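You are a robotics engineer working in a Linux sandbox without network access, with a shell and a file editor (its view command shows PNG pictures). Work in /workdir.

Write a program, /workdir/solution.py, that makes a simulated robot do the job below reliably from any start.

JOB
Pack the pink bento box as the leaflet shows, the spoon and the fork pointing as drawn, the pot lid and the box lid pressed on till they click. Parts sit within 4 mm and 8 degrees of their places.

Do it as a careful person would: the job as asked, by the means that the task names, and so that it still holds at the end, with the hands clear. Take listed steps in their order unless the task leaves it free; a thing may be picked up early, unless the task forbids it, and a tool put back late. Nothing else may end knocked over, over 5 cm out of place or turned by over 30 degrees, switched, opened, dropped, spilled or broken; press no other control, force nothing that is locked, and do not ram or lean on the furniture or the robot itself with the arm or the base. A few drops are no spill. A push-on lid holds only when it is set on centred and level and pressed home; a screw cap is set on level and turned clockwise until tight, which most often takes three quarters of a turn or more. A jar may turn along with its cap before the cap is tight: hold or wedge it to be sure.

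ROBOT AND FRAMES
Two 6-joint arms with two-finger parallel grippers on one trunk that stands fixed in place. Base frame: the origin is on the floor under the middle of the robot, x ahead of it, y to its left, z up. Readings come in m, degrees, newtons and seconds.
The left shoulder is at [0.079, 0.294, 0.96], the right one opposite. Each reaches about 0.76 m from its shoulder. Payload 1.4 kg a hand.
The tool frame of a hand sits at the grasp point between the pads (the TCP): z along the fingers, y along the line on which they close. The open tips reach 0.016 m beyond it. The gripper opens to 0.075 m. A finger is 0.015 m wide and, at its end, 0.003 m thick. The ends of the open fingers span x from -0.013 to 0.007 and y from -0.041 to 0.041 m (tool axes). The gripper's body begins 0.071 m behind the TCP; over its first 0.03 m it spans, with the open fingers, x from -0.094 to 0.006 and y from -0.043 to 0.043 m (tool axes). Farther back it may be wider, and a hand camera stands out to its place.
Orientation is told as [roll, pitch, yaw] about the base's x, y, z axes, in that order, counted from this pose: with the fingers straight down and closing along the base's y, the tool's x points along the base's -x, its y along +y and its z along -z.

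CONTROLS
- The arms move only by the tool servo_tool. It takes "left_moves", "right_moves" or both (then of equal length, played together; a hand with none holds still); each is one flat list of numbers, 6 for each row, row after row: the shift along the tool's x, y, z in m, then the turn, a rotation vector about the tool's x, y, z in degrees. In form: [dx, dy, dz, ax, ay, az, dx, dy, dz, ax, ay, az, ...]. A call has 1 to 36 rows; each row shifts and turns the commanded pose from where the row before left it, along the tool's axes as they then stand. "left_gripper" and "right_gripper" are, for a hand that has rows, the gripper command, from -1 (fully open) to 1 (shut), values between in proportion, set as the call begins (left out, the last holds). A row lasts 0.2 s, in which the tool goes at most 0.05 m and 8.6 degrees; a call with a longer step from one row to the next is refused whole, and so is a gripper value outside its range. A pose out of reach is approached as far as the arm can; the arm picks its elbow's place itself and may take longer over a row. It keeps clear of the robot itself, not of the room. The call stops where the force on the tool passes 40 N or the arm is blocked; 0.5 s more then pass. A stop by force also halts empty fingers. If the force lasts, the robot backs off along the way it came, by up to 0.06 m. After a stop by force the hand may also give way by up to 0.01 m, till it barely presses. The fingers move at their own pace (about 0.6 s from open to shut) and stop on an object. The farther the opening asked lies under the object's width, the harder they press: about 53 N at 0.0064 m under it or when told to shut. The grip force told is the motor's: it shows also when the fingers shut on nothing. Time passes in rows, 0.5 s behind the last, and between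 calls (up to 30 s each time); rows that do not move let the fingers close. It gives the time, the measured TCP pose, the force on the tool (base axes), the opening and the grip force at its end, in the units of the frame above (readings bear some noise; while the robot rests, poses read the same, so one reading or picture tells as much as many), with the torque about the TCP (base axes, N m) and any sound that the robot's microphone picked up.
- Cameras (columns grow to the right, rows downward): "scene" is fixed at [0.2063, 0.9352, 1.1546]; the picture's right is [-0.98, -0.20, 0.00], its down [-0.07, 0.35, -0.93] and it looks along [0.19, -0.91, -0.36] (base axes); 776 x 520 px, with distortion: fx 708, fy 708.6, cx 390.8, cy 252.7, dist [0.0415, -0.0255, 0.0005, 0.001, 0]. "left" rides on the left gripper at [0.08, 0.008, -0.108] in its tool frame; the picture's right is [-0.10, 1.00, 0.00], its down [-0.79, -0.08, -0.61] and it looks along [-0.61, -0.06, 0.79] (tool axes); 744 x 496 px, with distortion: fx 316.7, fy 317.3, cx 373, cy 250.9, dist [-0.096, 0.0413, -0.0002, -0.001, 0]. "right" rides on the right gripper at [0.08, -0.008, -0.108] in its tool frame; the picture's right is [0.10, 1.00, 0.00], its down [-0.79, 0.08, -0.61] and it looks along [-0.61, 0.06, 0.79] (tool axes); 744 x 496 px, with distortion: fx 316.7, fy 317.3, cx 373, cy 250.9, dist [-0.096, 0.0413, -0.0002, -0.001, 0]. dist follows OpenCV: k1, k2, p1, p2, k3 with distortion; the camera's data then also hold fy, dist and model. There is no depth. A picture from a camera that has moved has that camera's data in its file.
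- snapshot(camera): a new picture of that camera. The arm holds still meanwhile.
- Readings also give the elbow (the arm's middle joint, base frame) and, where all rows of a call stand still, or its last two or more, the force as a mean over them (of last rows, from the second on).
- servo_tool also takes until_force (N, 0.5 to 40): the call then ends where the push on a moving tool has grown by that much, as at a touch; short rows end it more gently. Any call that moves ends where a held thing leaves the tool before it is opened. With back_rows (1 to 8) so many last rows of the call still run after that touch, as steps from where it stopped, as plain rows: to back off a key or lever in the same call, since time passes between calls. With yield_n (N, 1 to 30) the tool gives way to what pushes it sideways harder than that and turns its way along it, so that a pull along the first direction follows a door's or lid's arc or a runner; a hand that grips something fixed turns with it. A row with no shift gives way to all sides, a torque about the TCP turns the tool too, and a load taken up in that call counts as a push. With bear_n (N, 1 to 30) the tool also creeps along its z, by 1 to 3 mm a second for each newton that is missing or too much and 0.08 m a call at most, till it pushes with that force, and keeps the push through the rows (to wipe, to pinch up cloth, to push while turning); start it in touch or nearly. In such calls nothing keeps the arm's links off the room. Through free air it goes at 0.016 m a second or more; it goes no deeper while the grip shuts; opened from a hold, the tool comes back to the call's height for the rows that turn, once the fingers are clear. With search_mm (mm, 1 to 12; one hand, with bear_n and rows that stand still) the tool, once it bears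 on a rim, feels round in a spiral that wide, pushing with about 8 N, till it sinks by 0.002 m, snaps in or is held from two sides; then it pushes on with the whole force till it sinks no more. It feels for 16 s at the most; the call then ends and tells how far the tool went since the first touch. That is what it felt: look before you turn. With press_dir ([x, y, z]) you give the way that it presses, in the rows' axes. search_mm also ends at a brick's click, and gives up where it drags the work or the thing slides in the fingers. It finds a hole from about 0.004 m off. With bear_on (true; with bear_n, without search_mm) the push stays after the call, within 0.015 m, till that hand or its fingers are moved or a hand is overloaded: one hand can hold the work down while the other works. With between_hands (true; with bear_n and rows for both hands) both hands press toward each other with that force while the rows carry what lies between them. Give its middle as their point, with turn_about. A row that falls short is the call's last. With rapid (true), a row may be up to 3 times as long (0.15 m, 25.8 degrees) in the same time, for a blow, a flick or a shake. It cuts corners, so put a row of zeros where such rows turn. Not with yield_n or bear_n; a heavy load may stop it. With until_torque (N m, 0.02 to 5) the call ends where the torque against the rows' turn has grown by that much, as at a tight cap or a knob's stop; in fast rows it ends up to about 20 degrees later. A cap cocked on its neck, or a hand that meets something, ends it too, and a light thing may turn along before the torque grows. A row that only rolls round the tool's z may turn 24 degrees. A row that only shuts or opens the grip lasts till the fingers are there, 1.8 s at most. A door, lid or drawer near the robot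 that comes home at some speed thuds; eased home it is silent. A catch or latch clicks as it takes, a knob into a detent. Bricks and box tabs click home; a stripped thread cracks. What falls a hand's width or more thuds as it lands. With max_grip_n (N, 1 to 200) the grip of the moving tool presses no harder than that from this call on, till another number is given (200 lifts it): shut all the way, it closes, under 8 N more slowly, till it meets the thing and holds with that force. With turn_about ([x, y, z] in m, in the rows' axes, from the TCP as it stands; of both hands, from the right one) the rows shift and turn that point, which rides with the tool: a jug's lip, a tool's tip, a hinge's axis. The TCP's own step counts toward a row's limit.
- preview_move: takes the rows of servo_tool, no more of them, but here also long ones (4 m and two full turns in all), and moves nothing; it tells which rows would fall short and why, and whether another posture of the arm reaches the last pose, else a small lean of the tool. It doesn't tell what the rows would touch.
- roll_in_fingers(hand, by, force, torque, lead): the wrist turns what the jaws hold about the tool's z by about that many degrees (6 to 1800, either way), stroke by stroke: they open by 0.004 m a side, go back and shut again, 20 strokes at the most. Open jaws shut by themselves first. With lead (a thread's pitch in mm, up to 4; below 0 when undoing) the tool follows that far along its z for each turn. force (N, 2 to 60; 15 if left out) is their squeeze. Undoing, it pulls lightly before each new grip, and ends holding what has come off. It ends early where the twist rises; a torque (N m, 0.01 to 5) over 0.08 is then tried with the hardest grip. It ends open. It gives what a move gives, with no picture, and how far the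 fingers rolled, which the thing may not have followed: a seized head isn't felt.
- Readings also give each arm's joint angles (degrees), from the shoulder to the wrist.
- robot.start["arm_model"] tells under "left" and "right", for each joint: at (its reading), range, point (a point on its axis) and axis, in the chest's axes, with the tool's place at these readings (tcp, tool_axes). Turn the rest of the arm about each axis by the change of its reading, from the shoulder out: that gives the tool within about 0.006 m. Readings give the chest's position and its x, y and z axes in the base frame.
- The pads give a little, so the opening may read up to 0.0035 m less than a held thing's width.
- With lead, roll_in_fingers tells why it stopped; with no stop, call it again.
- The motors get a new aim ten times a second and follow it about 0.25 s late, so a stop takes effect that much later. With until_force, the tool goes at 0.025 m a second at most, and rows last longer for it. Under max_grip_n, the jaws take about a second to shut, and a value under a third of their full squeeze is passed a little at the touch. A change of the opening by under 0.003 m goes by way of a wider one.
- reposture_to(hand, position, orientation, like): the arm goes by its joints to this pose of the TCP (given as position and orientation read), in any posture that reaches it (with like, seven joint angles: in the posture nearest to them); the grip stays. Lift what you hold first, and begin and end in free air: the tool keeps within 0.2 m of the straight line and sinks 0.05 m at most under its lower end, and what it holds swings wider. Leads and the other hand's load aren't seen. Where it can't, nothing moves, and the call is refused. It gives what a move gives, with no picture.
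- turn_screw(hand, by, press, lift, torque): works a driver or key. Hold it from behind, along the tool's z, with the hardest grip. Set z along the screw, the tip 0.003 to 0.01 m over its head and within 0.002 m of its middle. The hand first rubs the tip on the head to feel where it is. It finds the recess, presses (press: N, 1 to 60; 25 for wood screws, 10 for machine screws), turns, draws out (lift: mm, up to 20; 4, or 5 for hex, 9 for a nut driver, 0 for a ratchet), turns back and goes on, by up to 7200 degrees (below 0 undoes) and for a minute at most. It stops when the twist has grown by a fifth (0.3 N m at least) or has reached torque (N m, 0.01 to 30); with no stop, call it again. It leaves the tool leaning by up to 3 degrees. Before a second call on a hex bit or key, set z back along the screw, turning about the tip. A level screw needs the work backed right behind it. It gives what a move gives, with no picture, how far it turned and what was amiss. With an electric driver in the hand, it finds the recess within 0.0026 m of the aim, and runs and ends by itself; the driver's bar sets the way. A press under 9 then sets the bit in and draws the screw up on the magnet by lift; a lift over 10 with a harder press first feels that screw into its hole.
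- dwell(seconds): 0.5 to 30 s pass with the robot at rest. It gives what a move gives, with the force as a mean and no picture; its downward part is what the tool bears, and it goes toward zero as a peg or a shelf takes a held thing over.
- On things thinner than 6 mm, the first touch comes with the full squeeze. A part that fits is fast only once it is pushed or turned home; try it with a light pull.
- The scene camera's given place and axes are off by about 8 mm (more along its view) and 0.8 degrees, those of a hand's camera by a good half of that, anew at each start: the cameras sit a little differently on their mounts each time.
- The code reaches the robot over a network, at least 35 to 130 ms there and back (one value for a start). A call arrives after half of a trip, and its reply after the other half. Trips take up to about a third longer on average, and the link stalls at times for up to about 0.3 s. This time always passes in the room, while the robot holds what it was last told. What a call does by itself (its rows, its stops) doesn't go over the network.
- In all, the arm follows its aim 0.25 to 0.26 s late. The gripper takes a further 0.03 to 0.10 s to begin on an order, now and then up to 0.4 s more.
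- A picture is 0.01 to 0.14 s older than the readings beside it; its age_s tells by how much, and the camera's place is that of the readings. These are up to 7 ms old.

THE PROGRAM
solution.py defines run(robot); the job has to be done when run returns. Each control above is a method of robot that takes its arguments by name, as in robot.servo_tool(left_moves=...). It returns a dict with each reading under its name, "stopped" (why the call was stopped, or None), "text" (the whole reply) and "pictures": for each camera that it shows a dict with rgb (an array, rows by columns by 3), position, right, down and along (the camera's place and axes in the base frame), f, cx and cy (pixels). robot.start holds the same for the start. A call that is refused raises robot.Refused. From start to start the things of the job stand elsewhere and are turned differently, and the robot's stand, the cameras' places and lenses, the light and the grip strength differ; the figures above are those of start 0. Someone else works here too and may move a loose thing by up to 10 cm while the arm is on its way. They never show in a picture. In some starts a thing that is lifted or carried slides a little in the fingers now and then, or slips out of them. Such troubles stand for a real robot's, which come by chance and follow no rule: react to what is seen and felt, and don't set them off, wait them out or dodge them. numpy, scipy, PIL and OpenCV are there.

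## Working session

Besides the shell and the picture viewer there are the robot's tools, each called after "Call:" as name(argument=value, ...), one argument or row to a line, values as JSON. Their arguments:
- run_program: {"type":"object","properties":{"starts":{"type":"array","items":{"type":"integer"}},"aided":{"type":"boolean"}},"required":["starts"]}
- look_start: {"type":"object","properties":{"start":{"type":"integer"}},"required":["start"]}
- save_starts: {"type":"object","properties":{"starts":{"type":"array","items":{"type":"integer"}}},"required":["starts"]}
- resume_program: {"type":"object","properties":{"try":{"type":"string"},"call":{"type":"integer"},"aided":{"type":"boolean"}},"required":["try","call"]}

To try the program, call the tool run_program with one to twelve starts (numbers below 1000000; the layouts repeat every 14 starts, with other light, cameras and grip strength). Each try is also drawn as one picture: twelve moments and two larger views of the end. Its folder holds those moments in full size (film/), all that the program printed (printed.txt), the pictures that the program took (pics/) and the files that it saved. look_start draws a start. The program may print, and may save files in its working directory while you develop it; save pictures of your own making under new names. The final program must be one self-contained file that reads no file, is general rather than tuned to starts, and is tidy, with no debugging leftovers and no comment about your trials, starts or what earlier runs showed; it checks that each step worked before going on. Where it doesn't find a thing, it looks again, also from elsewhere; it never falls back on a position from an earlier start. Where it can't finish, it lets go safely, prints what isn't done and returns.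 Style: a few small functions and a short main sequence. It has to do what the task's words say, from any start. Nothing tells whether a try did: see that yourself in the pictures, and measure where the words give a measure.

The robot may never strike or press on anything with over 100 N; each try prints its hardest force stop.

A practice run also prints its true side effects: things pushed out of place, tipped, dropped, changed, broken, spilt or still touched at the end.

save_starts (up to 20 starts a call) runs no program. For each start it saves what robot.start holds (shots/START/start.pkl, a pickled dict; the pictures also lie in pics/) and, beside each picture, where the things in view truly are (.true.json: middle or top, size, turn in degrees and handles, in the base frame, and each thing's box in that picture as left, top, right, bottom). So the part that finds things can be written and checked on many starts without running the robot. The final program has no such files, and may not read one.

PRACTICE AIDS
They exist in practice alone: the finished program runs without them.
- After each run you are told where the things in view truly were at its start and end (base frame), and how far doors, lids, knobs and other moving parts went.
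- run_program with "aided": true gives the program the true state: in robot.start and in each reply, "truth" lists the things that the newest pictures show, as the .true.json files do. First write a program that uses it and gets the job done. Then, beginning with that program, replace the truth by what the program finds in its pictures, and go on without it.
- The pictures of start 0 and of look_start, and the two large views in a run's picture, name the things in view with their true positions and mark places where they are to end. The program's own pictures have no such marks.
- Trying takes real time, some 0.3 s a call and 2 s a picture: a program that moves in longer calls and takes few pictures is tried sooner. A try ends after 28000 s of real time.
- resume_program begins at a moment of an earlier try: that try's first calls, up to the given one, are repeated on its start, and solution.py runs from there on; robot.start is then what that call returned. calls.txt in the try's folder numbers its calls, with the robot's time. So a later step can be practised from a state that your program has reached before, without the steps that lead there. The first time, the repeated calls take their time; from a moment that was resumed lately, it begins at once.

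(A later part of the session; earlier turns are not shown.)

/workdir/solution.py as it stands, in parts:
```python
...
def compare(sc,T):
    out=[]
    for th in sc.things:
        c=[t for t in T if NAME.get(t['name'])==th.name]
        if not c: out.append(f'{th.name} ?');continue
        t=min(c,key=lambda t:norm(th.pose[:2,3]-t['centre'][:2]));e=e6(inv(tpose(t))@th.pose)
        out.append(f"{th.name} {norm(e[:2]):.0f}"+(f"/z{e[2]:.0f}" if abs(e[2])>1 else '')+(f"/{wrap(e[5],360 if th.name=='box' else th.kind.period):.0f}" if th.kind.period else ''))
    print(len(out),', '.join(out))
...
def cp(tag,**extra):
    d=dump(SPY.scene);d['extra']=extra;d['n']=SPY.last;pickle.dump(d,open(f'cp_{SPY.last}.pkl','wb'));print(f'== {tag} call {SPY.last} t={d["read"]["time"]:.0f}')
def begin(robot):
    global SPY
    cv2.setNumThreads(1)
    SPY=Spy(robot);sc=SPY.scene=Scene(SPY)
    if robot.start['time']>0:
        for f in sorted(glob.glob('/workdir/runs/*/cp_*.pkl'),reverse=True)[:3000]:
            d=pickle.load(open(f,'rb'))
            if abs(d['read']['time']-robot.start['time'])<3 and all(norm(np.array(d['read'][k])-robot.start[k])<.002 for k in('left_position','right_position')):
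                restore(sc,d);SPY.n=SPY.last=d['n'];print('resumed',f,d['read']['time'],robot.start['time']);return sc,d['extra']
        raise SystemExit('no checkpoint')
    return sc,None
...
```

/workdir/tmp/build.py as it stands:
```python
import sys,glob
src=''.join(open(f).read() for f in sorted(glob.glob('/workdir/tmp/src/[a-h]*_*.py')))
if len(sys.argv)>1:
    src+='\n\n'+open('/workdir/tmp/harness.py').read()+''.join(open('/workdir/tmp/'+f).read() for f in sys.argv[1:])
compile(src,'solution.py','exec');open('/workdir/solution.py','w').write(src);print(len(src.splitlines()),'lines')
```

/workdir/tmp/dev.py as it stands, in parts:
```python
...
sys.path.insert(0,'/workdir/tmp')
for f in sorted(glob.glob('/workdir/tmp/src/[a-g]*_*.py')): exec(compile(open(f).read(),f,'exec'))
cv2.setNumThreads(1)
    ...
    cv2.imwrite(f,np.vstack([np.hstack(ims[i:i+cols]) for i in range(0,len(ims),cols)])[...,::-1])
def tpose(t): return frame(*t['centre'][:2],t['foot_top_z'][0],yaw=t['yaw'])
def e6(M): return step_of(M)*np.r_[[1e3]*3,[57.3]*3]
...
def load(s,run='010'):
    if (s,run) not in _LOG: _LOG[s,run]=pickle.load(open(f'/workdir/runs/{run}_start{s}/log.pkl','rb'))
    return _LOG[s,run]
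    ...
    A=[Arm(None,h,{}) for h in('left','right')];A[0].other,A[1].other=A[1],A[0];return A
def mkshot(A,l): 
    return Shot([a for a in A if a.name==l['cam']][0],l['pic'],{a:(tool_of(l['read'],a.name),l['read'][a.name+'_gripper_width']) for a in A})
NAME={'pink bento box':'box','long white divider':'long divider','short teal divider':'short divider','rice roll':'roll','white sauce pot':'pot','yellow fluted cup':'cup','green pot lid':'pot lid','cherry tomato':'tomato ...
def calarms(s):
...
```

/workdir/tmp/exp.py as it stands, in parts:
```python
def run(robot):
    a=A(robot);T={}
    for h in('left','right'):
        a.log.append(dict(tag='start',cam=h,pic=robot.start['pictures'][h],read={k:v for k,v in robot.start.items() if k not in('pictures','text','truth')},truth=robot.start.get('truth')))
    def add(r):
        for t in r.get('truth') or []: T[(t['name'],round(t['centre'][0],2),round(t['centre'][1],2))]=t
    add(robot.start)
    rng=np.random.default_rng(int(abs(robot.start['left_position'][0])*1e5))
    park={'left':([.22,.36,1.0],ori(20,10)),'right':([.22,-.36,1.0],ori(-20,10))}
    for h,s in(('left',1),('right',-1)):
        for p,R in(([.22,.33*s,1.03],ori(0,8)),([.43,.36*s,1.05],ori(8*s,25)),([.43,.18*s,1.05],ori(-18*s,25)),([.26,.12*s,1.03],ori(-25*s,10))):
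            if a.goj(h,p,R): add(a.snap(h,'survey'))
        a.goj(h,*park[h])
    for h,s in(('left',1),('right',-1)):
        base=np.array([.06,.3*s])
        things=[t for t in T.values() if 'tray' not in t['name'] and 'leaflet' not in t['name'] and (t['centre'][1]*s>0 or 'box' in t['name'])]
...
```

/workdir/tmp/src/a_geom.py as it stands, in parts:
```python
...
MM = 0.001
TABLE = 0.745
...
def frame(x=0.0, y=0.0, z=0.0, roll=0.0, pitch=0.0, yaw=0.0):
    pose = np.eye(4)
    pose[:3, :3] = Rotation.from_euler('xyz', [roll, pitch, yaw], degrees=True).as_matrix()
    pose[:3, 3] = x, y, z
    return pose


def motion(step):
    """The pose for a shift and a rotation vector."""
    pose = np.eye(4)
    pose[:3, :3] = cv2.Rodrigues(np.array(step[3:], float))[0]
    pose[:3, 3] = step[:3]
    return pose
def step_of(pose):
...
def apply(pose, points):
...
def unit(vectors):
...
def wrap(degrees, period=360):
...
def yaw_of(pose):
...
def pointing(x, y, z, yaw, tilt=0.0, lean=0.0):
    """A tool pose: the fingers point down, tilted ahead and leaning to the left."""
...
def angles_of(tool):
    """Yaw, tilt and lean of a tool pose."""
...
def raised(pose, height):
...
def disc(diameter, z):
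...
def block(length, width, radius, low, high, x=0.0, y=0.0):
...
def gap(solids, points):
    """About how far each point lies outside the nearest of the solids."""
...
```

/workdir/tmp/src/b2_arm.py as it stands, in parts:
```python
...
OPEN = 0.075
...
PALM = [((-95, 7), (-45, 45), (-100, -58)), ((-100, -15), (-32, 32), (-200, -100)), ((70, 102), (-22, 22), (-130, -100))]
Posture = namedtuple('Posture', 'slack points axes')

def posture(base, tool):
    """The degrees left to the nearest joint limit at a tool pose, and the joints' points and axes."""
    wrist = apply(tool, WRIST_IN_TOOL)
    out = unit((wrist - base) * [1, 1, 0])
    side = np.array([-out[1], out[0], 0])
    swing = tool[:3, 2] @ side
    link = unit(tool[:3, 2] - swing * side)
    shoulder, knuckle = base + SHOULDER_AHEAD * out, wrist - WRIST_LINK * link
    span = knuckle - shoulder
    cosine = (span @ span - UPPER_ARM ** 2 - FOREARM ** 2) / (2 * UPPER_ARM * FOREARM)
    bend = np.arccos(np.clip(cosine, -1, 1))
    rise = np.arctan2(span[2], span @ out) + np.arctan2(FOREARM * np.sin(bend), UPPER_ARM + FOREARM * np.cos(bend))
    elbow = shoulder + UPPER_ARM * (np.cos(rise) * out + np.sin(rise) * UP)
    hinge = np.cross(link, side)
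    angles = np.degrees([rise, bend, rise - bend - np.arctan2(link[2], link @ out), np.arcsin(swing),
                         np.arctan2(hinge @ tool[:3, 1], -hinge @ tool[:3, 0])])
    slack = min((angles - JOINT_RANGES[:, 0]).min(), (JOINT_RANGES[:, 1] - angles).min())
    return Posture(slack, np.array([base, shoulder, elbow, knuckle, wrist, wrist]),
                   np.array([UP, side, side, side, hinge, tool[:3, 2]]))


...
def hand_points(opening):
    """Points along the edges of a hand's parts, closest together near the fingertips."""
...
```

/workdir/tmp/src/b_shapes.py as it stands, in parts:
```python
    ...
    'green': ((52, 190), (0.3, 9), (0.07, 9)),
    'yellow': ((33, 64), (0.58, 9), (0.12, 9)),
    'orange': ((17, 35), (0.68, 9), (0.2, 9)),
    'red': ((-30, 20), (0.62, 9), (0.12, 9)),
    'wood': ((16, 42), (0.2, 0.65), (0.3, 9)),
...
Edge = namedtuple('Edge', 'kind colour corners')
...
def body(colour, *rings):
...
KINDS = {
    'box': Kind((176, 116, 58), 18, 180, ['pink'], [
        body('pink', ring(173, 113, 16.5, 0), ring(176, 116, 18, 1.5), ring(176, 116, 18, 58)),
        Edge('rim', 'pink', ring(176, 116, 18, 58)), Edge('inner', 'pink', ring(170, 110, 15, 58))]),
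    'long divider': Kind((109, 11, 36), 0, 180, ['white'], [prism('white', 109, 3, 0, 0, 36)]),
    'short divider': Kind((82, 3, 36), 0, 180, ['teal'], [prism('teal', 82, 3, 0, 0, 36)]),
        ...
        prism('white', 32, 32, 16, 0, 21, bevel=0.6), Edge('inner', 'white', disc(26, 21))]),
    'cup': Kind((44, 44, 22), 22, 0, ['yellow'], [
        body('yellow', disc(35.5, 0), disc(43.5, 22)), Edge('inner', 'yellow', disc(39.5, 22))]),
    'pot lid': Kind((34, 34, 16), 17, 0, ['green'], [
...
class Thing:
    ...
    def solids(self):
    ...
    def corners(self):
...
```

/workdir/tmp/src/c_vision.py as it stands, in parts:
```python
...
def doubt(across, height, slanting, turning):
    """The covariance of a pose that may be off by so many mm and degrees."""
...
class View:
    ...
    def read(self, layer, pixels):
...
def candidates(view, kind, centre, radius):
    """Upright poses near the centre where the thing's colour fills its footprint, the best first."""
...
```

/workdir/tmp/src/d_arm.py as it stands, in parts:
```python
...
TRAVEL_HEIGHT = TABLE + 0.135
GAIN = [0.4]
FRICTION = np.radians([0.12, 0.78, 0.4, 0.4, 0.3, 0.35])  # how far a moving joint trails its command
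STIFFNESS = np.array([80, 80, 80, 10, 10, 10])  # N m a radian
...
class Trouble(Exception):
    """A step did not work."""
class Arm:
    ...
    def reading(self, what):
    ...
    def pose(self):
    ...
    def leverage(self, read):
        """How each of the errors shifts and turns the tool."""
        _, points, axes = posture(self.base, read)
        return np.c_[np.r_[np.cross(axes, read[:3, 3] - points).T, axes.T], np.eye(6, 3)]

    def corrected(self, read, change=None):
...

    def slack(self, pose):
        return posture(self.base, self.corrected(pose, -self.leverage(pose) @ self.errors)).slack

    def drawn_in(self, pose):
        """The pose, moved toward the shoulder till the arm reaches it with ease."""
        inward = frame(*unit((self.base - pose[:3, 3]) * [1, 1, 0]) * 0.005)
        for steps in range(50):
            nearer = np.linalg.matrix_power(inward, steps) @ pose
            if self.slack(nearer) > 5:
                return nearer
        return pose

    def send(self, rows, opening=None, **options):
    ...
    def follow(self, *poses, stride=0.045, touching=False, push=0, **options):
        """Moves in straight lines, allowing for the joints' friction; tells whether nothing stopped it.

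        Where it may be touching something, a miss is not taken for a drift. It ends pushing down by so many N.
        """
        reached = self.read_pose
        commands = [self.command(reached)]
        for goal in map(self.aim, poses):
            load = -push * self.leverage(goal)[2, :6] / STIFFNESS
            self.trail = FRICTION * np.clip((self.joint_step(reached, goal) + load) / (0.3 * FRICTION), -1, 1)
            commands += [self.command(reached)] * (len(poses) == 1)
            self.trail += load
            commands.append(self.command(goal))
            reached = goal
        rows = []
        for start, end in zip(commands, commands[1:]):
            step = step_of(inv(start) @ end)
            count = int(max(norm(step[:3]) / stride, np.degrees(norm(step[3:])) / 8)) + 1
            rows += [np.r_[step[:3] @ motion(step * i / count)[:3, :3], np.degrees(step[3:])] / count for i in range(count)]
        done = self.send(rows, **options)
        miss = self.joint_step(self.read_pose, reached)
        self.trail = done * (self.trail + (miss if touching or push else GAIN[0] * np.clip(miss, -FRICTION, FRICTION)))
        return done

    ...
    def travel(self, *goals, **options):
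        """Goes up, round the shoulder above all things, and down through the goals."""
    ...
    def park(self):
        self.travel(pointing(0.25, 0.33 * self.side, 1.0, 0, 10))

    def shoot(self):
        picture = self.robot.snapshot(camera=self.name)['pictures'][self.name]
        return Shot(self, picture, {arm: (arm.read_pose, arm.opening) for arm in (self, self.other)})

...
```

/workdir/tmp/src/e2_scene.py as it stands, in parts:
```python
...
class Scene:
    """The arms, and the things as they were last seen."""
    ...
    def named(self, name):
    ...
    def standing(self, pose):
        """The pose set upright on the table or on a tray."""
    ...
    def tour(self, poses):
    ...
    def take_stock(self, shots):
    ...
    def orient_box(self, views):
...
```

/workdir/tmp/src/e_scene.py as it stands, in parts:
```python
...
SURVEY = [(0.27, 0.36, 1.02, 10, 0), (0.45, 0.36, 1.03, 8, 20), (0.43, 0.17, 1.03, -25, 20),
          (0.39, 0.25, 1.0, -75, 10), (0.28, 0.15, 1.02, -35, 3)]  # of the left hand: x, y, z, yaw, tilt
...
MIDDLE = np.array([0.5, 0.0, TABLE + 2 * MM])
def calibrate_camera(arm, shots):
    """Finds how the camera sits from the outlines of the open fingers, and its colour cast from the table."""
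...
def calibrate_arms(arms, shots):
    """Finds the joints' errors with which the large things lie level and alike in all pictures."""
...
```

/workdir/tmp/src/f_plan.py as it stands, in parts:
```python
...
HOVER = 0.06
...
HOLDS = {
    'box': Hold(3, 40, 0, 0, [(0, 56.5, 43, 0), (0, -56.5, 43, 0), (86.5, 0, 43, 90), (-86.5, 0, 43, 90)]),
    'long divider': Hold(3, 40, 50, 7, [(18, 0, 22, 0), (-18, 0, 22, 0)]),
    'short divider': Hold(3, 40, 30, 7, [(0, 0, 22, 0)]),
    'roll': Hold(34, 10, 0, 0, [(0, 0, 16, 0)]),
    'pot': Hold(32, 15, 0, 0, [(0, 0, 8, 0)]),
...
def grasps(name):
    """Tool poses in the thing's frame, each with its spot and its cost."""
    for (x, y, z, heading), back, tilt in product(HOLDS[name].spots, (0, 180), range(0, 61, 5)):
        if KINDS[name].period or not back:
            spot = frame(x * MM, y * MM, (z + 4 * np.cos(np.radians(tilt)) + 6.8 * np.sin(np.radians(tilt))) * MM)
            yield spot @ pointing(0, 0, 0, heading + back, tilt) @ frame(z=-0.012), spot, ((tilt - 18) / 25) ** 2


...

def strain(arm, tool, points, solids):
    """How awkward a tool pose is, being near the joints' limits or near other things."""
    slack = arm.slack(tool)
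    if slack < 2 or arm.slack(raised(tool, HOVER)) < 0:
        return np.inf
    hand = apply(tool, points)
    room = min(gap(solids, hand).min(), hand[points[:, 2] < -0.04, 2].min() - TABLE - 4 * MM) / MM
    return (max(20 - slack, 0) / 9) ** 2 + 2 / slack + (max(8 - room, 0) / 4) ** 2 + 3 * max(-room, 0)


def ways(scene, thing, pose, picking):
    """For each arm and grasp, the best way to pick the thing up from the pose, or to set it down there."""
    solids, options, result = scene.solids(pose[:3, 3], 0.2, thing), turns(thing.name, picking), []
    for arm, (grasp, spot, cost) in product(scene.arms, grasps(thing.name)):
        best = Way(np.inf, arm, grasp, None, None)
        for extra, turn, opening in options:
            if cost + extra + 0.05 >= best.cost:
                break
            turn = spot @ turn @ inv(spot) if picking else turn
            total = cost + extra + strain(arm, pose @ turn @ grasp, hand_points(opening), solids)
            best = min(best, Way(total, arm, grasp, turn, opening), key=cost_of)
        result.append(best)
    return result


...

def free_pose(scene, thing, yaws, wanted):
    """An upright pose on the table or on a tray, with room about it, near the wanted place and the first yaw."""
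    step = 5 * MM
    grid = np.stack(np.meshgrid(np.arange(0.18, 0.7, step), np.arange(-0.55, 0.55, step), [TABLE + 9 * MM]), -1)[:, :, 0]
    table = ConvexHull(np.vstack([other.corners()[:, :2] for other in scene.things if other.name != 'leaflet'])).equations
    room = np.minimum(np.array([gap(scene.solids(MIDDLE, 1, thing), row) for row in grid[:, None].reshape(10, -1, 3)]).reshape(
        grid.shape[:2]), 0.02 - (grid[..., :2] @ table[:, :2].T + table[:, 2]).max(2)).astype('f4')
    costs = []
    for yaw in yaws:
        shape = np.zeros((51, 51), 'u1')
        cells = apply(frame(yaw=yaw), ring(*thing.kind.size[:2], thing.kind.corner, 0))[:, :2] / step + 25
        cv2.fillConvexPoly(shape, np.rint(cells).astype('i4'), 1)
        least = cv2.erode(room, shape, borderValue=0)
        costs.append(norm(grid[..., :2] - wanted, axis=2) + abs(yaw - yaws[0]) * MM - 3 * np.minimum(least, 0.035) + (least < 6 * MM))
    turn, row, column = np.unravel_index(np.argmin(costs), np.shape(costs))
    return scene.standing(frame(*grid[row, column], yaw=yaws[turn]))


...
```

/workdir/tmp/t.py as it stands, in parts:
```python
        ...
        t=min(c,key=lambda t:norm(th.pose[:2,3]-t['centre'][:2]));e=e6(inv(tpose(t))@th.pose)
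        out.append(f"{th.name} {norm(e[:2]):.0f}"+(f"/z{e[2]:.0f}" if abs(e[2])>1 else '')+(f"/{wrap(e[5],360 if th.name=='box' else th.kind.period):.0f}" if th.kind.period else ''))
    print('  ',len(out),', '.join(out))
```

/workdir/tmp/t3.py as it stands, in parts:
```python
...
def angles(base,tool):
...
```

View /workdir/tmp/m0.png

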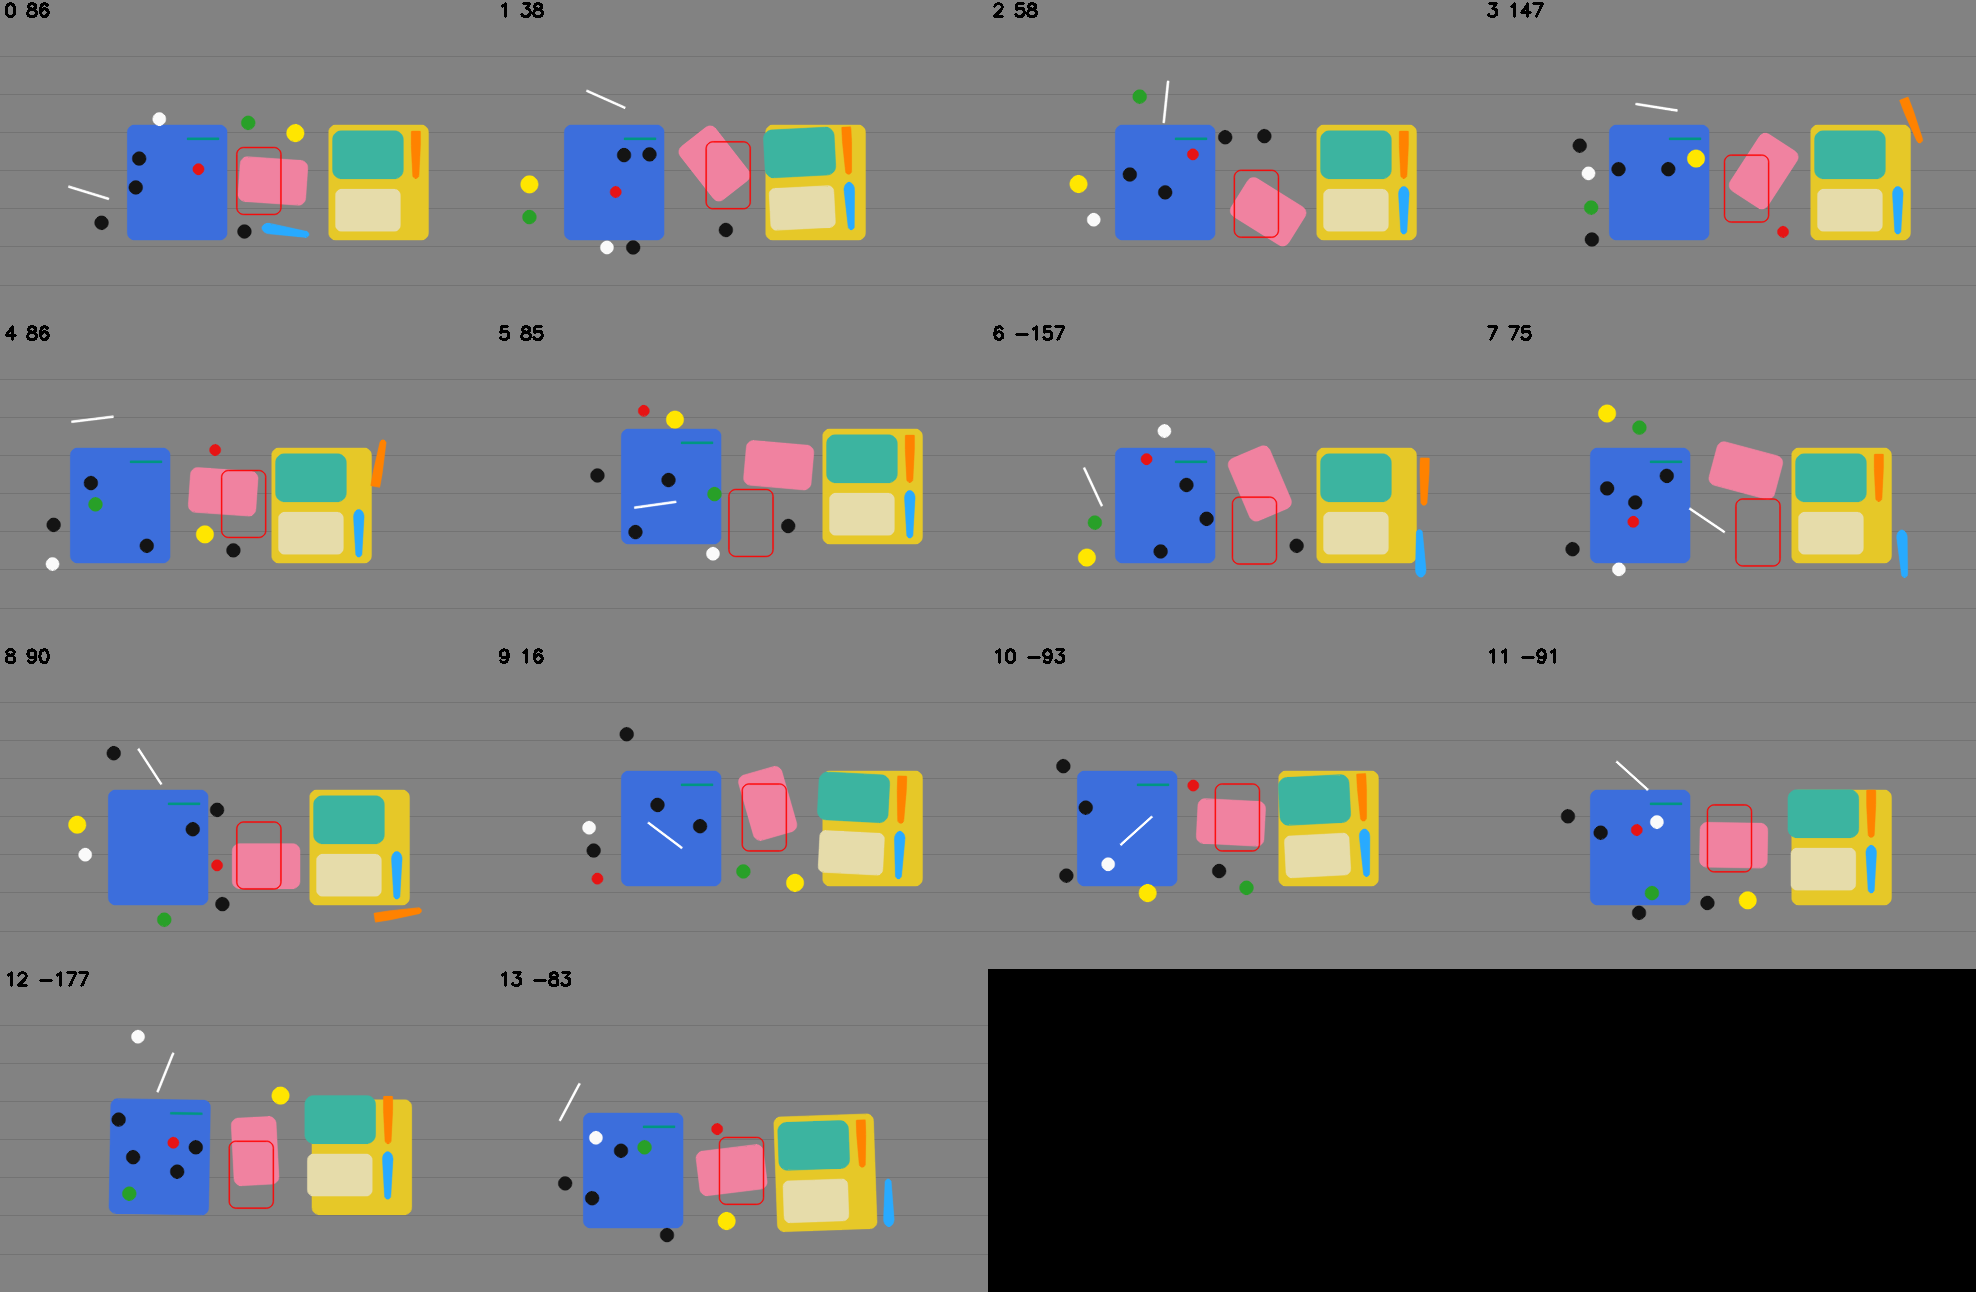

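```bash
cd /workdir/tmp; cp -r src src_old1
python - <<'E'
import re
def sub(f,a,b):
    s=open(f).read();assert a in s,(f,a);open(f,'w').write(s.replace(a,b))
sub('src/b2_arm.py',"'slack points axes'","'slack bend points axes'")
sub('src/b2_arm.py','''"""The degrees left to the nearest joint limit at a tool pose, and the joints' points and axes."""''','''"""At a tool pose: the degrees left to a joint limit, the elbow's bend, and the joints' points and axes."""''')
sub('src/b2_arm.py',"Posture(slack, np","Posture(slack, angles[1], np")
sub('src/d_arm.py',"_, points, axes = posture","*_, points, axes = posture")
sub('src/d_arm.py',"GAIN = [0.4]\n","")
sub('src/d_arm.py',"GAIN[0] *","0.4 *")
sub('src/d_arm.py',"""    def slack(self, pose):
        return posture(self.base, self.corrected(pose, -self.leverage(pose) @ self.errors)).slack
""","""    def posture(self, pose):
        return posture(self.base, self.corrected(pose, -self.leverage(pose) @ self.errors))
""")
sub('src/d_arm.py',"self.slack(nearer) > 5","self.posture(nearer).slack > 5")
sub('src/d_arm.py',"""        self.travel(pointing(0.25, 0.33 * self.side, 1.0, 0, 10))
""","""        rest = pointing(0.25, 0.33 * self.side, 1.0, 0, 10)
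        if norm(step_of(inv(rest) @ self.pose)) > 0.05:
            self.travel(rest, opening=OPEN)
""")
sub('src/b_shapes.py',"""    'yellow': ((33, 64), (0.58, 9), (0.12, 9)),
""","""    'yellow': ((33, 64), (0.58, 9), (0.12, 9)),
    'lemon': ((37, 64), (0.62, 9), (0.12, 9)),
""")
sub('src/b_shapes.py',"""22, 0, ['yellow'], [
        body('yellow', disc(35.5, 0), disc(43.5, 22)), Edge('inner', 'yellow',""","""22, 0, ['lemon'], [
        body('lemon', disc(35.5, 0), disc(43.5, 22)), Edge('inner', 'lemon',""")
sub('src/f_plan.py',"[(18, 0, 22, 0), (-18, 0, 22, 0)]","[(-20, 0, 22, 0)]")
sub('src/f_plan.py',"""            spot = frame(x * MM, y * MM, (z + 4 * np.cos(np.radians(tilt)) + 6.8 * np.sin(np.radians(tilt))) * MM)
            yield spot @ pointing(0, 0, 0, heading + back, tilt) @ frame(z=-0.012), spot, ((tilt - 18) / 25) ** 2
""","""            height = z + 4 * np.cos(np.radians(tilt)) + 6.8 * np.sin(np.radians(tilt))
            spot = frame(yaw=back) @ frame(x * MM, y * MM, height * MM)
            yield spot @ pointing(0, 0, 0, heading, tilt) @ frame(z=-0.012), spot, ((tilt - 18) / 25) ** 2
""")
sub('src/f_plan.py',"[(0, 56.5, 43, 0), (0, -56.5, 43, 0), (86.5, 0, 43, 90), (-86.5, 0, 43, 90)]","[(0, 56.5, 43, 0), (0, -56.5, 43, 0), (86.5, 0, 43, 90), (-86.5, 0, 43, 90)]")
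sub('src/f_plan.py','''def strain(arm, tool, points, solids):
    """How awkward a tool pose is, being near the joints' limits or near other things."""
    slack = arm.slack(tool)
    if slack < 2 or arm.slack(raised(tool, HOVER)) < 0:
''','''def strain(arm, tool, points, solids, care):
    """How awkward a tool pose is: near the joints' limits, near other things, or unsteady with a straight arm."""
    slack, bend, *_ = arm.posture(tool)
    if slack < 2 or arm.posture(raised(tool, HOVER)).slack < 0:
''')
sub('src/f_plan.py',"""    return (max(20 - slack, 0) / 9) ** 2 + 2 / slack + (max(8 - room, 0) / 4) ** 2 + 3 * max(-room, 0)
""","""    return ((max(20 - slack, 0) / 9) ** 2 + 2 / slack + care * (max(80 - bend, 0) / 25) ** 2
            + (max(8 - room, 0) / 4) ** 2 + 3 * max(-room, 0))
""")
sub('src/f_plan.py',"hand_points(opening), solids)","hand_points(opening), solids, 0.2 if picking else 1)")
sub('src/f_plan.py',"def free_pose(scene, thing, yaws, wanted):","def free_pose(scene, thing, yaws, wanted, ignored=()):")
sub('src/f_plan.py',"scene.solids(MIDDLE, 1, thing), row)","scene.solids(MIDDLE, 1, thing, *ignored), row)")
E
cat > src/g_skills.py <<'E'


# ---------------------------------------------------------------- looking and picking up

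STILL = np.zeros(6)
PADS = frame(z=0.008)


def refit(scene, view, thing, covariance, guess=None, reach=12):
    guess = thing.pose if guess is None else guess
    return fit(view, thing.kind.edges, guess, covariance, reach, [scene.solids(guess[:3, 3], 0.15, thing)])


def like(pose, earlier, period):
    """Of the poses in which a thing looks the same, the one turned least from the earlier one."""
    turn = wrap(yaw_of(earlier) - yaw_of(pose))
    return pose @ frame(yaw=period * round(turn / period) if period else turn)


def spot(scene, view, thing):
    """Finds a loose thing where it was last seen, or round about; tells whether it did."""
    loosely = doubt(6, 2.5, 0.7, 4)
    best = refit(scene, view, thing, loosely, reach=24 if thing.kind.size[1] > 100 else 12)
    if best.score < 0.7 or best.seen < 0.3:
        twins = [other.pose[:3, 3] for other in scene.named(thing.name) if other is not thing]
        guesses = (guess for guess in candidates(view, thing.kind, thing.pose[:3, 3], 0.14)
                   if all(norm((guess[:3, 3] - twin)[:2]) > 0.025 for twin in twins))
        best = max([best] + [refit(scene, view, thing, loosely, guess) for guess in islice(guesses, 3)],
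                   key=lambda f: f.score * min(f.seen / 0.4, 1))
    if best.score > 0.55 and best.seen > 0.25:
        thing.pose = like(best.pose, thing.pose, thing.kind.period)
        return True
    return False


def view_from_above(arm, point, height=0.135):
    arm.other.park()
    heading = np.degrees(np.arctan2(*(point - arm.base)[1::-1]))
    arm.travel(arm.drawn_in(pointing(*point[:2], TABLE + height, heading, 5)), opening=OPEN)
    return arm.view()


def holds(arm, thing):
    width = HOLDS[thing.name].width * MM
    return max(width - 6 * MM, 0.3 * width) < arm.opening < width + 3 * MM


def pick(scene, thing, way):
    """Grips the thing; gives its pose in the tool's frame."""
    arm, grasp, planned = way.arm, way.turn @ way.grasp, thing.pose
    arm.other.park()
    arm.travel(raised(planned @ grasp, HOVER), opening=way.opening)
    for heights, leeway in (((35, 20, 8), 0.02), ((3, 0), 0.008)):
        seen = spot(scene, arm.view(), thing)
        if not seen or norm(step_of(inv(planned) @ thing.pose) / [leeway, leeway, 1, 1, 1, 0.3]) > 1:
            raise Trouble(f'the {thing.name} is not where it was')
        planned = thing.pose
        for height in heights:
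            arm.follow(raised(planned @ grasp, height * MM), touching=height < 5)
    slid = step_of(inv(arm.pose) @ planned @ grasp) * [1, 0, 1, 0, 1, 0]
    arm.send([STILL] * 2, 0, max_grip_n=HOLDS[thing.name].force)
    if not holds(arm, thing):
        arm.send([STILL] * 2, way.opening)
        raise Trouble(f'the {thing.name} was not gripped')
    return motion(slid) @ inv(way.grasp)


# ---------------------------------------------------------------- carrying

RIM = 0.058
SLIDES = [np.diag(np.r_[np.array([shift, 0.4, shift]) * MM, np.radians([0.4, turn, 0.4])] ** 2)
          for shift, turn in ((1.2, 1), (6, 10))]  # how a thing may sit off in the fingers: as gripped, or slid


class Carry:
    """A thing in a hand on its way to a place, which is given in the frame of the box or else of the base.

    Offsets from the place are in mm and degrees, along and about the axes of that frame.
    """

    def __init__(self, scene, thing, move, place, box=None):
        self.scene, self.thing, self.box = scene, thing, box
        self.arm, self.opening, self.place = move.pick.arm, move.place.opening, place @ move.place.turn
        self.held = pick(scene, thing, move.pick)
        for height in (0.015, HOVER - 0.015):
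            self.check(self.arm.follow(raised(self.arm.pose, height), stride=0.015))

    @property
    def goal(self):
        return self.box.pose @ self.place if self.box else self.place

    @property
    def axes(self):
        axes = self.box.pose.copy() if self.box else np.eye(4)
        axes[:3, 3] = self.goal[:3, 3]
        return axes

    @property
    def offset(self):
        step = step_of(inv(self.axes) @ self.arm.pose @ self.held @ inv(self.goal) @ self.axes)
        return np.r_[step[:3] / MM, np.degrees(step[3:])]

    def tool(self, x=0, y=0, z=0, **angles):
        return self.axes @ frame(x * MM, y * MM, z * MM, **angles) @ inv(self.axes) @ self.goal @ inv(self.held)

    def check(self, done):
        self.thing.pose = self.arm.pose @ self.held
        if not holds(self.arm, self.thing):
            raise Trouble(f'the {self.thing.name} slipped out')
        return done

    def go(self, touching=False, push=0, **offset):
        return self.check(self.arm.follow(self.tool(**offset), stride=0.015, touching=touching, push=push))

    def lower(self, *heights, **offset):
        for height in heights:
            self.go(z=height, **offset)

    def look(self, first=False):
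        """Measures how the thing sits in the hand, and where the box is."""
        view, thing, pads = self.arm.view(), self.thing, self.arm.pose @ PADS
        edges = [edge._replace(corners=apply(inv(pads) @ thing.pose, edge.corners)) for edge in thing.kind.edges]
        others = [self.scene.solids(pads[:3, 3], 0.15, thing)]
        firm, slid = (fit(view, edges, pads, prior, reach, others) for prior, reach in zip(SLIDES, (6, 24)))
        thing.pose = (slid if slid.score > firm.score + 0.12 else firm).pose @ inv(pads) @ thing.pose
        self.held = inv(self.arm.pose) @ thing.pose
        if self.box and first:
            spot(self.scene, view, self.box)
        elif self.box:
            self.box.pose = refit(self.scene, view, self.box, doubt(2, 1.5, 0.5, 1)).pose
        return view

    def arrive(self, **offset):
        height = (RIM - self.place[2, 3]) / MM + 15 if self.box else 30
        self.check(self.arm.travel(self.tool(z=height, **offset)))
        self.look(first=True)
        return height

    def release(self):
        self.arm.follow(self.arm.pose, touching=True)
        self.thing.pose = self.goal
        self.arm.send([STILL] * 2, self.opening)
        self.arm.follow(raised(self.arm.pose, 0.02), stride=0.01)
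        self.arm.follow(raised(self.arm.pose, HOVER - 0.02))


# ---------------------------------------------------------------- setting down

NUDGES = (0, 0, 1.5, -1.5, 0, 3, -3, 0)


def lay(carry):
    height = carry.arrive()
    carry.lower(*np.linspace(height - 5, 25, 3))
    carry.look()
    carry.lower(17, 10, 5)
    carry.go(touching=True, z=0)
    carry.release()


def slot(carry, across, height):
    """Lowers a thing between ribs or pegs of this height. Across them lies the box's x (0) or y (1)."""
    for nudge in NUDGES:
        carry.go(z=height + 13, **dict(zip('xy', carry.offset[:2] * [across, 1 - across])))
        carry.look()
        aim = dict(zip('xy', np.where(np.arange(2) == across, nudge, carry.offset[:2])))
        carry.lower(height + 8, height + 4, **aim)
        if abs(carry.offset[across] - nudge) < 1.2:
            carry.go(touching=True, z=height - 7, **aim)
            carry.look()
            if carry.offset[2] < height - 3 and abs(carry.offset[across]) < 3:
                for z in (height / 2, 2, -3):
                    carry.go(touching=True, z=z, **dict(zip('xy', carry.offset[:2])))
                return carry.release()
    raise Trouble(f'the {carry.thing.name} does not go in')


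def slot_long(carry):
    height = carry.arrive(yaw=25)
    carry.lower(height - 5, height - 11, 48, yaw=25)
    carry.go(touching=True, z=47, yaw=10)
    carry.go(touching=True, z=47)
    slot(carry, 0, 35)


def slot_short(carry):
    height = carry.arrive(x=-7)
    carry.lower(height - 5, height - 11, 48, x=-7)
    carry.go(touching=True, z=47, x=2.5)
    slot(carry, 1, 35)


def lay_cutlery(carry):
    height = carry.arrive()
    carry.go(z=height - 6)
    slot(carry, 1, 6)


def clicked(arm):
    return 'click' in arm.state['text']


def press_home(carry, forces):
    for force in forces:
        carry.go(push=force, **dict(zip('xyz', carry.offset)))
        if clicked(carry.arm):
            return True
    return False


def cap_pot(carry):
    height = carry.arrive()
    pot = carry.scene.named('pot')[0]
    for nudge in NUDGES:
        carry.lower(height - 5, 25)
        pot.pose = refit(carry.scene, carry.look(), pot, doubt(2, 0.3, 0.3, 1), carry.box.pose @ frame(*carry.place[:2, 3], 0.003)).pose
        carry.place[:2, 3] = (inv(carry.box.pose) @ pot.pose)[:2, 3]
        ahead = unit((inv(carry.axes) @ carry.arm.pose)[:2, 0])
        aim = dict(zip('xy', nudge * ahead))
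        carry.lower(18, 13, 9, **aim)
        carry.go(touching=True, z=0, **aim)
        if press_home(carry, (5, 12, 20)):
            return carry.release()
    raise Trouble('the pot lid does not click')


def hook_in(carry, height, side):
    """Brings one corner in first, from inside (1) or outside (-1) the wall, and lays the rest level against it."""
    x, y = np.sign((inv(carry.axes) @ carry.arm.pose @ frame(x=1))[:2, 3] + (inv(carry.axes) @ np.r_[carry.arm.base, 1])[:2])

    def stage(z, shift, tilt, touching=True):
        carry.go(touching, x=x * side * shift, y=y * side * shift, z=z, roll=-y * 7 * tilt, pitch=x * 5 * tilt)

    stage(height + 25, -3.5, 1, False)
    stage(height + 17, -3.5, 1, False)
    stage(height + 4, -3.5, 1)
    stage(height + 3, 3, 1)
    stage(height - 3, 4.5, 0.5)
    stage(height - 9, 6, 0)


def nest_deck(carry):
    carry.check(carry.arm.travel(carry.tool(z=50)))
    for _ in range(4):
        carry.look()
        hook_in(carry, 19, 1)
        carry.go(touching=True, z=-2, **dict(zip('xy', carry.offset)))
        if carry.offset[2] < 4:
            return carry.release()
        carry.go(z=50)
    raise Trouble('the deck does not go in')


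def close_box(carry):
    carry.check(carry.arm.travel(carry.tool(z=40)))
    for _ in range(4):
        carry.look()
        hook_in(carry, 9, -1)
        if press_home(carry, (5, 12, 20, 28)):
            return carry.release()
        carry.go(z=40)
    raise Trouble('the lid does not click')
E
cat > src/h_main.py <<'E'


# ---------------------------------------------------------------- the job

Step = namedtuple('Step', 'name x y z yaw set_down')  # the place in the box as the leaflet shows it
STEPS = [
    Step('long divider', 0, 0, 3, 90, slot_long),
    Step('short divider', 43.3, 0, 3, 0, slot_short),
    *[Step('roll', x, y, 3, 0, lay) for x, y in product((-22.4, -63.4), (27.4, -27.4))],
    Step('pot', 43.3, 28.3, 3, 0, lay),
    Step('cup', 43.3, -28.3, 3, 0, lay),
    Step('pot lid', 43.3, 28.3, 18, 0, cap_pot),
    Step('tomato', 43.3, -28.3, 9, 0, lay),
    Step('deck', 0, 0, 39, 0, nest_deck),
    Step('fork', 0, -30, 42, 0, lay_cutlery),
    Step('spoon', 0, 30, 42, 0, lay_cutlery),
    Step('lid', 0, 0, 49, 0, close_box),
]
STATION = (0.4, 0.0)


def place_of(step):
    return frame(step.x * MM, step.y * MM, step.z * MM, yaw=step.yaw)


def survey(scene):
    shots = scene.tour(SURVEY)
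    for arm in scene.arms:
        calibrate_camera(arm, [shot for shot in shots if shot.arm is arm])
    for _ in range(2):
        calibrate_arms(scene.arms, shots)
    scene.orient_box(scene.take_stock(shots))


def search(scene, thing):
    """Looks for a thing round about where it was last seen."""
    point = thing.pose[:3, 3]
    thing.pose = scene.standing(thing.pose)
    for height, arm in product((0.135, 0.22), sorted(scene.arms, key=lambda arm: norm(arm.base - point))):
        if norm((arm.base - point)[:2]) < 0.75 and spot(scene, view_from_above(arm, point, height), thing):
            return
    raise Trouble(f'the {thing.name} is nowhere to be seen')


def bring(scene, thing, place, set_down, box=None):
    """Brings a thing to a place, by way of a stop where one grip will not do for both."""
    for _ in range(6):
        move, stop = plan(scene, thing, box.pose @ place if box else place)
        try:
            if stop is None:
                return set_down(Carry(scene, thing, move, place, box))
            lay(Carry(scene, thing, move, stop))
        except Trouble as trouble:
            print(trouble)
            if holds(move.pick.arm, thing) and move.pick.arm.reading('gripper_force') > 3:
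                raise
            move.pick.arm.follow(raised(move.pick.arm.pose, HOVER))
            search(scene, thing)
    raise Trouble(f'the {thing.name} could not be moved')


def station_box(scene):
    """Sets the box lengthwise before the robot, where both arms are steady; small things there go aside."""
    box = scene.box
    small = [thing for thing in scene.things if thing.kind.size[1] < 50 and thing.name in HOLDS and 'divider' not in thing.name]
    station = Thing('box', free_pose(scene, box, [180, 165, 195], STATION, small))
    for thing in small:
        if gap(np.array([block(176, 116, 18, -9, 58)]) @ inv(station.pose), thing.corners()).min() < 0.02:
            scene.things.append(station)
            aside = free_pose(scene, thing, [0] if thing.kind.period else [yaw_of(thing.pose)],
                              (0.42, -0.25 if thing.kind.period else 0.25))
            scene.things.remove(station)
            bring(scene, thing, aside, lay)
    bring(scene, box, station.pose, lay)


def inspect(scene, thing, place):
    """Tells whether the thing sits at its place in the box."""
    box = scene.box
    view = view_from_above(min(scene.arms, key=lambda arm: arm.pose[2, 3]), box.pose[:3, 3])
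    thing.pose = box.pose @ place
    spot(scene, view, box)
    found = refit(scene, view, thing, doubt(3, 1, 1, 3), box.pose @ place)
    thing.pose = like(found.pose, box.pose @ place, thing.kind.period)
    miss = step_of(inv(box.pose @ place) @ thing.pose)
    return found.score > 0.5 and norm(miss[:2]) < 3 * MM and norm(miss[3:]) < np.radians(6)


def pack(scene, step, packed):
    box, place = scene.box, place_of(step)
    thing = min((thing for thing in scene.named(step.name) if thing not in packed),
                key=lambda thing: norm((thing.pose - box.pose)[:3, 3]))
    bring(scene, thing, place, step.set_down, box)
    ok = inspect(scene, thing, place)
    packed[thing] = place
    for other, place in packed.items():
        other.pose = box.pose @ place
    return ok
E
cat > harness.py <<'E'
import pickle, time, os, glob, traceback
np.set_printoptions(suppress=True,linewidth=200,precision=1,legacy='1.25')
NAME={'pink bento box':'box','long white divider':'long divider','short teal divider':'short divider','rice roll':'roll','white sauce pot':'pot','yellow fluted cup':'cup','green pot lid':'pot lid','cherry tomato':'tomato','cream cutlery deck':'deck','orange baby fork':'fork','blue baby spoon':'spoon','teal bento lid':'lid','blue tray':'blue tray','yellow tray':'yellow tray','bento box leaflet':'leaflet'}
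def tpose(t): return frame(*t['centre'][:2],t['foot_top_z'][0],yaw=t['yaw'])
def e6(M): return step_of(M)*np.r_[[1e3]*3,[57.3]*3]
def p6(M): return np.r_[M[:3,3]*1e3,angles_of(M)]
def f1(v): return '['+' '.join(f'{x:.1f}' for x in v)+']'
def note(r): return ' '.join([r['stopped'] or '']+[l for l in r['text'].split('\n') if not l.startswith(('time','left','right','chest')) and l.strip()]).strip()
class Spy:
    def __init__(s,robot): s.r=robot;s.start=robot.start;s.n=s.last=0;s.calls=[];s.shots=[];s.truth=None;s.scene=None;s.Refused=robot.Refused
    def __getattr__(s,name):
        def call(**k):
            r=getattr(s.r,name)(**k);s.n+=1
            if name!='snapshot':
                s.last=s.n
                if note(r): print(f'   [{s.n}] !!',note(r)[:300])
            s.calls.append((s.n,name,k,{a:b for a,b in r.items() if a!='pictures'}))
            if name=='snapshot':
                s.truth=r.get('truth');p=dict(r['pictures'][k['camera']]);p['rgb']=cv2.imencode('.png',np.asarray(p['rgb'],'u1'))[1]
                s.shots.append(dict(n=s.n,cam=k['camera'],pic=p,truth=s.truth,**dump(s.scene)));s.shots[-1]['read']={a:b for a,b in s.shots[-1]['read'].items()}
            return r
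        return call
def dump(sc): return dict(read={k:v for k,v in sc.arms[0].state.items() if k not in('pictures','truth')},arms=[(a.mount,a.errors,a.gains) for a in sc.arms],trail=[a.trail.copy() for a in sc.arms],things=[(t.name,t.pose.copy()) for t in sc.things])
def restore(sc,d):
    for a,(m,e,g) in zip(sc.arms,d['arms']): a.mount,a.errors,a.gains=m,e,g
    sc.things=[Thing(n,p) for n,p in d['things']]
    for a,t in zip(sc.arms,d.get('trail',[])): a.trail=t
def finish(spy): pickle.dump(dict(calls=spy.calls,shots=spy.shots,end=dump(spy.scene)),open('log.pkl','wb'))
def compare(sc,T):
    out=[]
    for th in sc.things:
        c=[t for t in T if NAME.get(t['name'])==th.name]
        if not c: out.append(f'{th.name} ?');continue
        t=min(c,key=lambda t:norm(th.pose[:2,3]-t['centre'][:2]));e=e6(inv(tpose(t))@th.pose)
        if norm(e[:2])>6 or abs(wrap(e[5],360 if th.name=='box' else th.kind.period or 1))>5: out.append(f"{th.name} {norm(e[:2]):.0f}"+(f"/{wrap(e[5],360 if th.name=='box' else th.kind.period):.0f}" if th.kind.period else ''))
    print('STOCK',len(sc.things),', '.join(out))
def tr(name,near=None):
    c=[t for t in SPY.truth or [] if NAME.get(t['name'])==name]
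    if not c: return None
    return min(c,key=lambda t:norm(np.array(t['centre'][:2])-(near[:2,3] if near is not None else 0)))
def rel(name,near,place):
    t,b=tr(name,near),tr('box')
    if not t or not b: return '?'
    M=inv(tpose(b))@tpose(t);return f"{f1((M-place)[:3,3]*1e3)} yaw {wrap(yaw_of(M)-yaw_of(place),KINDS[name].period or 1e-9):.1f} tilt {t['tilt']}"
def terr(th):
    t=tr(th.name,th.pose)
    if not t: return '?'
    return f"{f1(e6(inv(like(tpose(t),th.pose,th.kind.period))@th.pose))} tilt {t['tilt']}"
def cp(tag,**extra):
    d=dump(SPY.scene);d['extra']=extra;d['n']=SPY.last;pickle.dump(d,open(f'cp_{SPY.last}.pkl','wb'));print(f'== {tag} call {SPY.last} t={d["read"]["time"]:.0f} cpu={time.process_time():.0f}')
def begin(robot):
    global SPY
    cv2.setNumThreads(1)
    SPY=Spy(robot);sc=SPY.scene=Scene(SPY)
    if robot.start['time']>0:
        for f in sorted(glob.glob('/workdir/runs/*/cp_*.pkl'),reverse=True)[:3000]:
            d=pickle.load(open(f,'rb'))
            if abs(d['read']['time']-robot.start['time'])<3 and all(norm(np.array(d['read'][k])-robot.start[k])<.002 for k in('left_position','right_position')):
                restore(sc,d);SPY.n=SPY.last=d['n'];print('resumed',f,d['read']['time'],robot.start['time']);return sc,d['extra']
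        raise SystemExit('no checkpoint')
    return sc,None
_refit,_fit,_plan,_pick=refit,fit,plan,pick
LASTFITS=[]
def fit(view,edges,guess,*a):
    f=_fit(view,edges,guess,*a);LASTFITS.append((guess,f));del LASTFITS[:-6];return f
def refit(scene,view,thing,covariance,guess=None,reach=12):
    f=_refit(scene,view,thing,covariance,guess,reach);g=thing.pose if guess is None else guess
    print(f"   [{SPY.n}] fit {thing.name} {f.score:.2f}/{f.seen:.2f} moved {f1(e6(inv(g)@f.pose))} true {terr(Thing(thing.name,f.pose))}")
    SPY.shots[-1].setdefault('fits',[]).append((thing.name,g,tuple(f),dump(scene)['things']));return f
def plan(scene,thing,goal):
    m,stop=_plan(scene,thing,goal);g=goal if stop is None else stop
    if m.cost<np.inf:
        a=m.pick.arm;A,B=thing.pose@m.pick.turn@m.pick.grasp,g@m.place.turn@m.place.grasp
        print(f"  plan {thing.name} {a.name} {m.pick.cost:.1f} {p6(A).round()} b{a.posture(A).bend:.0f} -> {m.place.cost:.1f} {p6(B).round()} b{a.posture(B).bend:.0f}",'STOP' if stop is not None else '')
    return m,stop
def pick(scene,thing,way):
    h=_pick(scene,thing,way);print(f"   [{SPY.n}] gripped w {way.arm.opening*1e3:.1f} slid {f1(e6(h@way.grasp))}");return h
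def sc_(c,tag): a=c.arm;print(f"   [{SPY.n}] {tag} off {f1(c.offset)} F {f1(a.reading('contact_force'))} w {a.opening*1e3:.1f}")
_go,_look,_release=Carry.go,Carry.look,Carry.release
def go(c,touching=False,push=0,**o): r=_go(c,touching,push,**o);sc_(c,'go'+'T'*touching+(f' P{push}' if push else '')+' '+' '.join(f'{k[0] if k!="yaw" else k}{v:.1f}' for k,v in o.items()));return r
def look(c,*a,**k):
    h=c.held;LASTFITS.clear();v=_look(c,*a,**k);(g,f),(_,s)=LASTFITS[:2]
    SPY.shots[-1].setdefault('fits',[]).insert(0,(c.thing.name,c.thing.pose,(c.thing.pose,f.score,f.seen,None),dump(c.scene)['things']))
    sc_(c,f'look {f.score:.2f}/{f.seen:.2f} {f1(e6(inv(g)@f.pose))} slid {s.score:.2f} true '+(rel(c.thing.name,c.thing.pose,c.place) if c.box else terr(c.thing)));return v
Carry.go,Carry.look=go,look
def run(robot):
    sc,ex=begin(robot)
    try:
        if ex is None:
            survey(sc);compare(sc,[t for s in SPY.shots for t in s['truth'] or []]);ex=dict(i=-1,packed=[]);cp('surveyed',**ex)
        if ex['i']<0: station_box(sc)
        packed={sc.things[k]:place_of(STEPS[j]) for j,k in enumerate(ex['packed'])}
        for i in range(max(ex['i'],0),LAST+1):
            cp(f'step {i} {STEPS[i].name if i<14 else ""}',i=i,packed=[sc.things.index(t) for t in packed])
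            if i==LAST: break
            ok=pack(sc,STEPS[i],packed);th=list(packed)[-1];print('  END',th.name,ok,rel(th.name,th.pose,place_of(STEPS[i])))
    except Exception: print('FAIL',traceback.format_exc()[-700:])
    finally: finish(SPY)
E
echo "LAST=14" > x5.py
python - <<'E'
s=open('/workdir/tmp/dev.py').read()
s=s.replace("[a-g]*_*.py","[a-h]*_*.py").replace("def mkshot(A,l): \n","def mkshot(A,l): \n    if l['pic']['rgb'].ndim<3: l['pic']['rgb']=cv2.imdecode(l['pic']['rgb'],1)\n")
open('/workdir/tmp/dev.py','w').write(s)
E
python build.py x5.py; grep -a -m3 -n "text" /workdir/runs/017_start14/calls.txt | head -3; python -c "
import pickle;L=pickle.load(open('/workdir/runs/017_start14/log.pkl','rb'));print(L['calls'][5][3]['text'])"
```

```text
1340 lines
time: 108.4
left_position: [0.4824, -0.0012, 0.8608]
left_orientation: [-1.0, -21.6, -90.8]
left_contact_force: [1.9, -1.7, -0.2]
left_ft_torque: [0.03, 0.05, 0.04]
left_gripper_width: 0.0002
left_gripper_force: 38.5
left_joint angles: [33.4, 57.8, 0.0, 45.1, 65.9, 71.4, -55.8]
left_elbow: [0.262, 0.1642, 1.1009]
right_position: [0.2516, -0.3297, 1.0036]
right_orientation: [1.2, -13.4, -2.1]
right_contact_force: [0.3, 0.9, 0.0]
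right_ft_torque: [0.02, 0.01, 0.01]
right_gripper_width: 0.0067
right_gripper_force: 0.2
right_joint angles: [-9.6, -19.3, 0.0, 114.3, 71.9, 87.1, -7.4]
right_elbow: [-0.0044, -0.2885, 1.2079]
left joints allow a turn about the tool's z of: [60.0, -40.0]
chest position: [-0.0002, 0.0002, 0.9599]
chest axes: [[1.0, 0.0, 0.0], [0.0, 1.0, 0.0], [0.0, 0.0, 1.0]]
```

```bash
cd /workdir/tmp; sed -i 's/\[(-20, 0, 22, 0)\]/[(-27, 0, 22, 0)]/' src/f_plan.py; python build.py x5.py
```

```text
1340 lines
```

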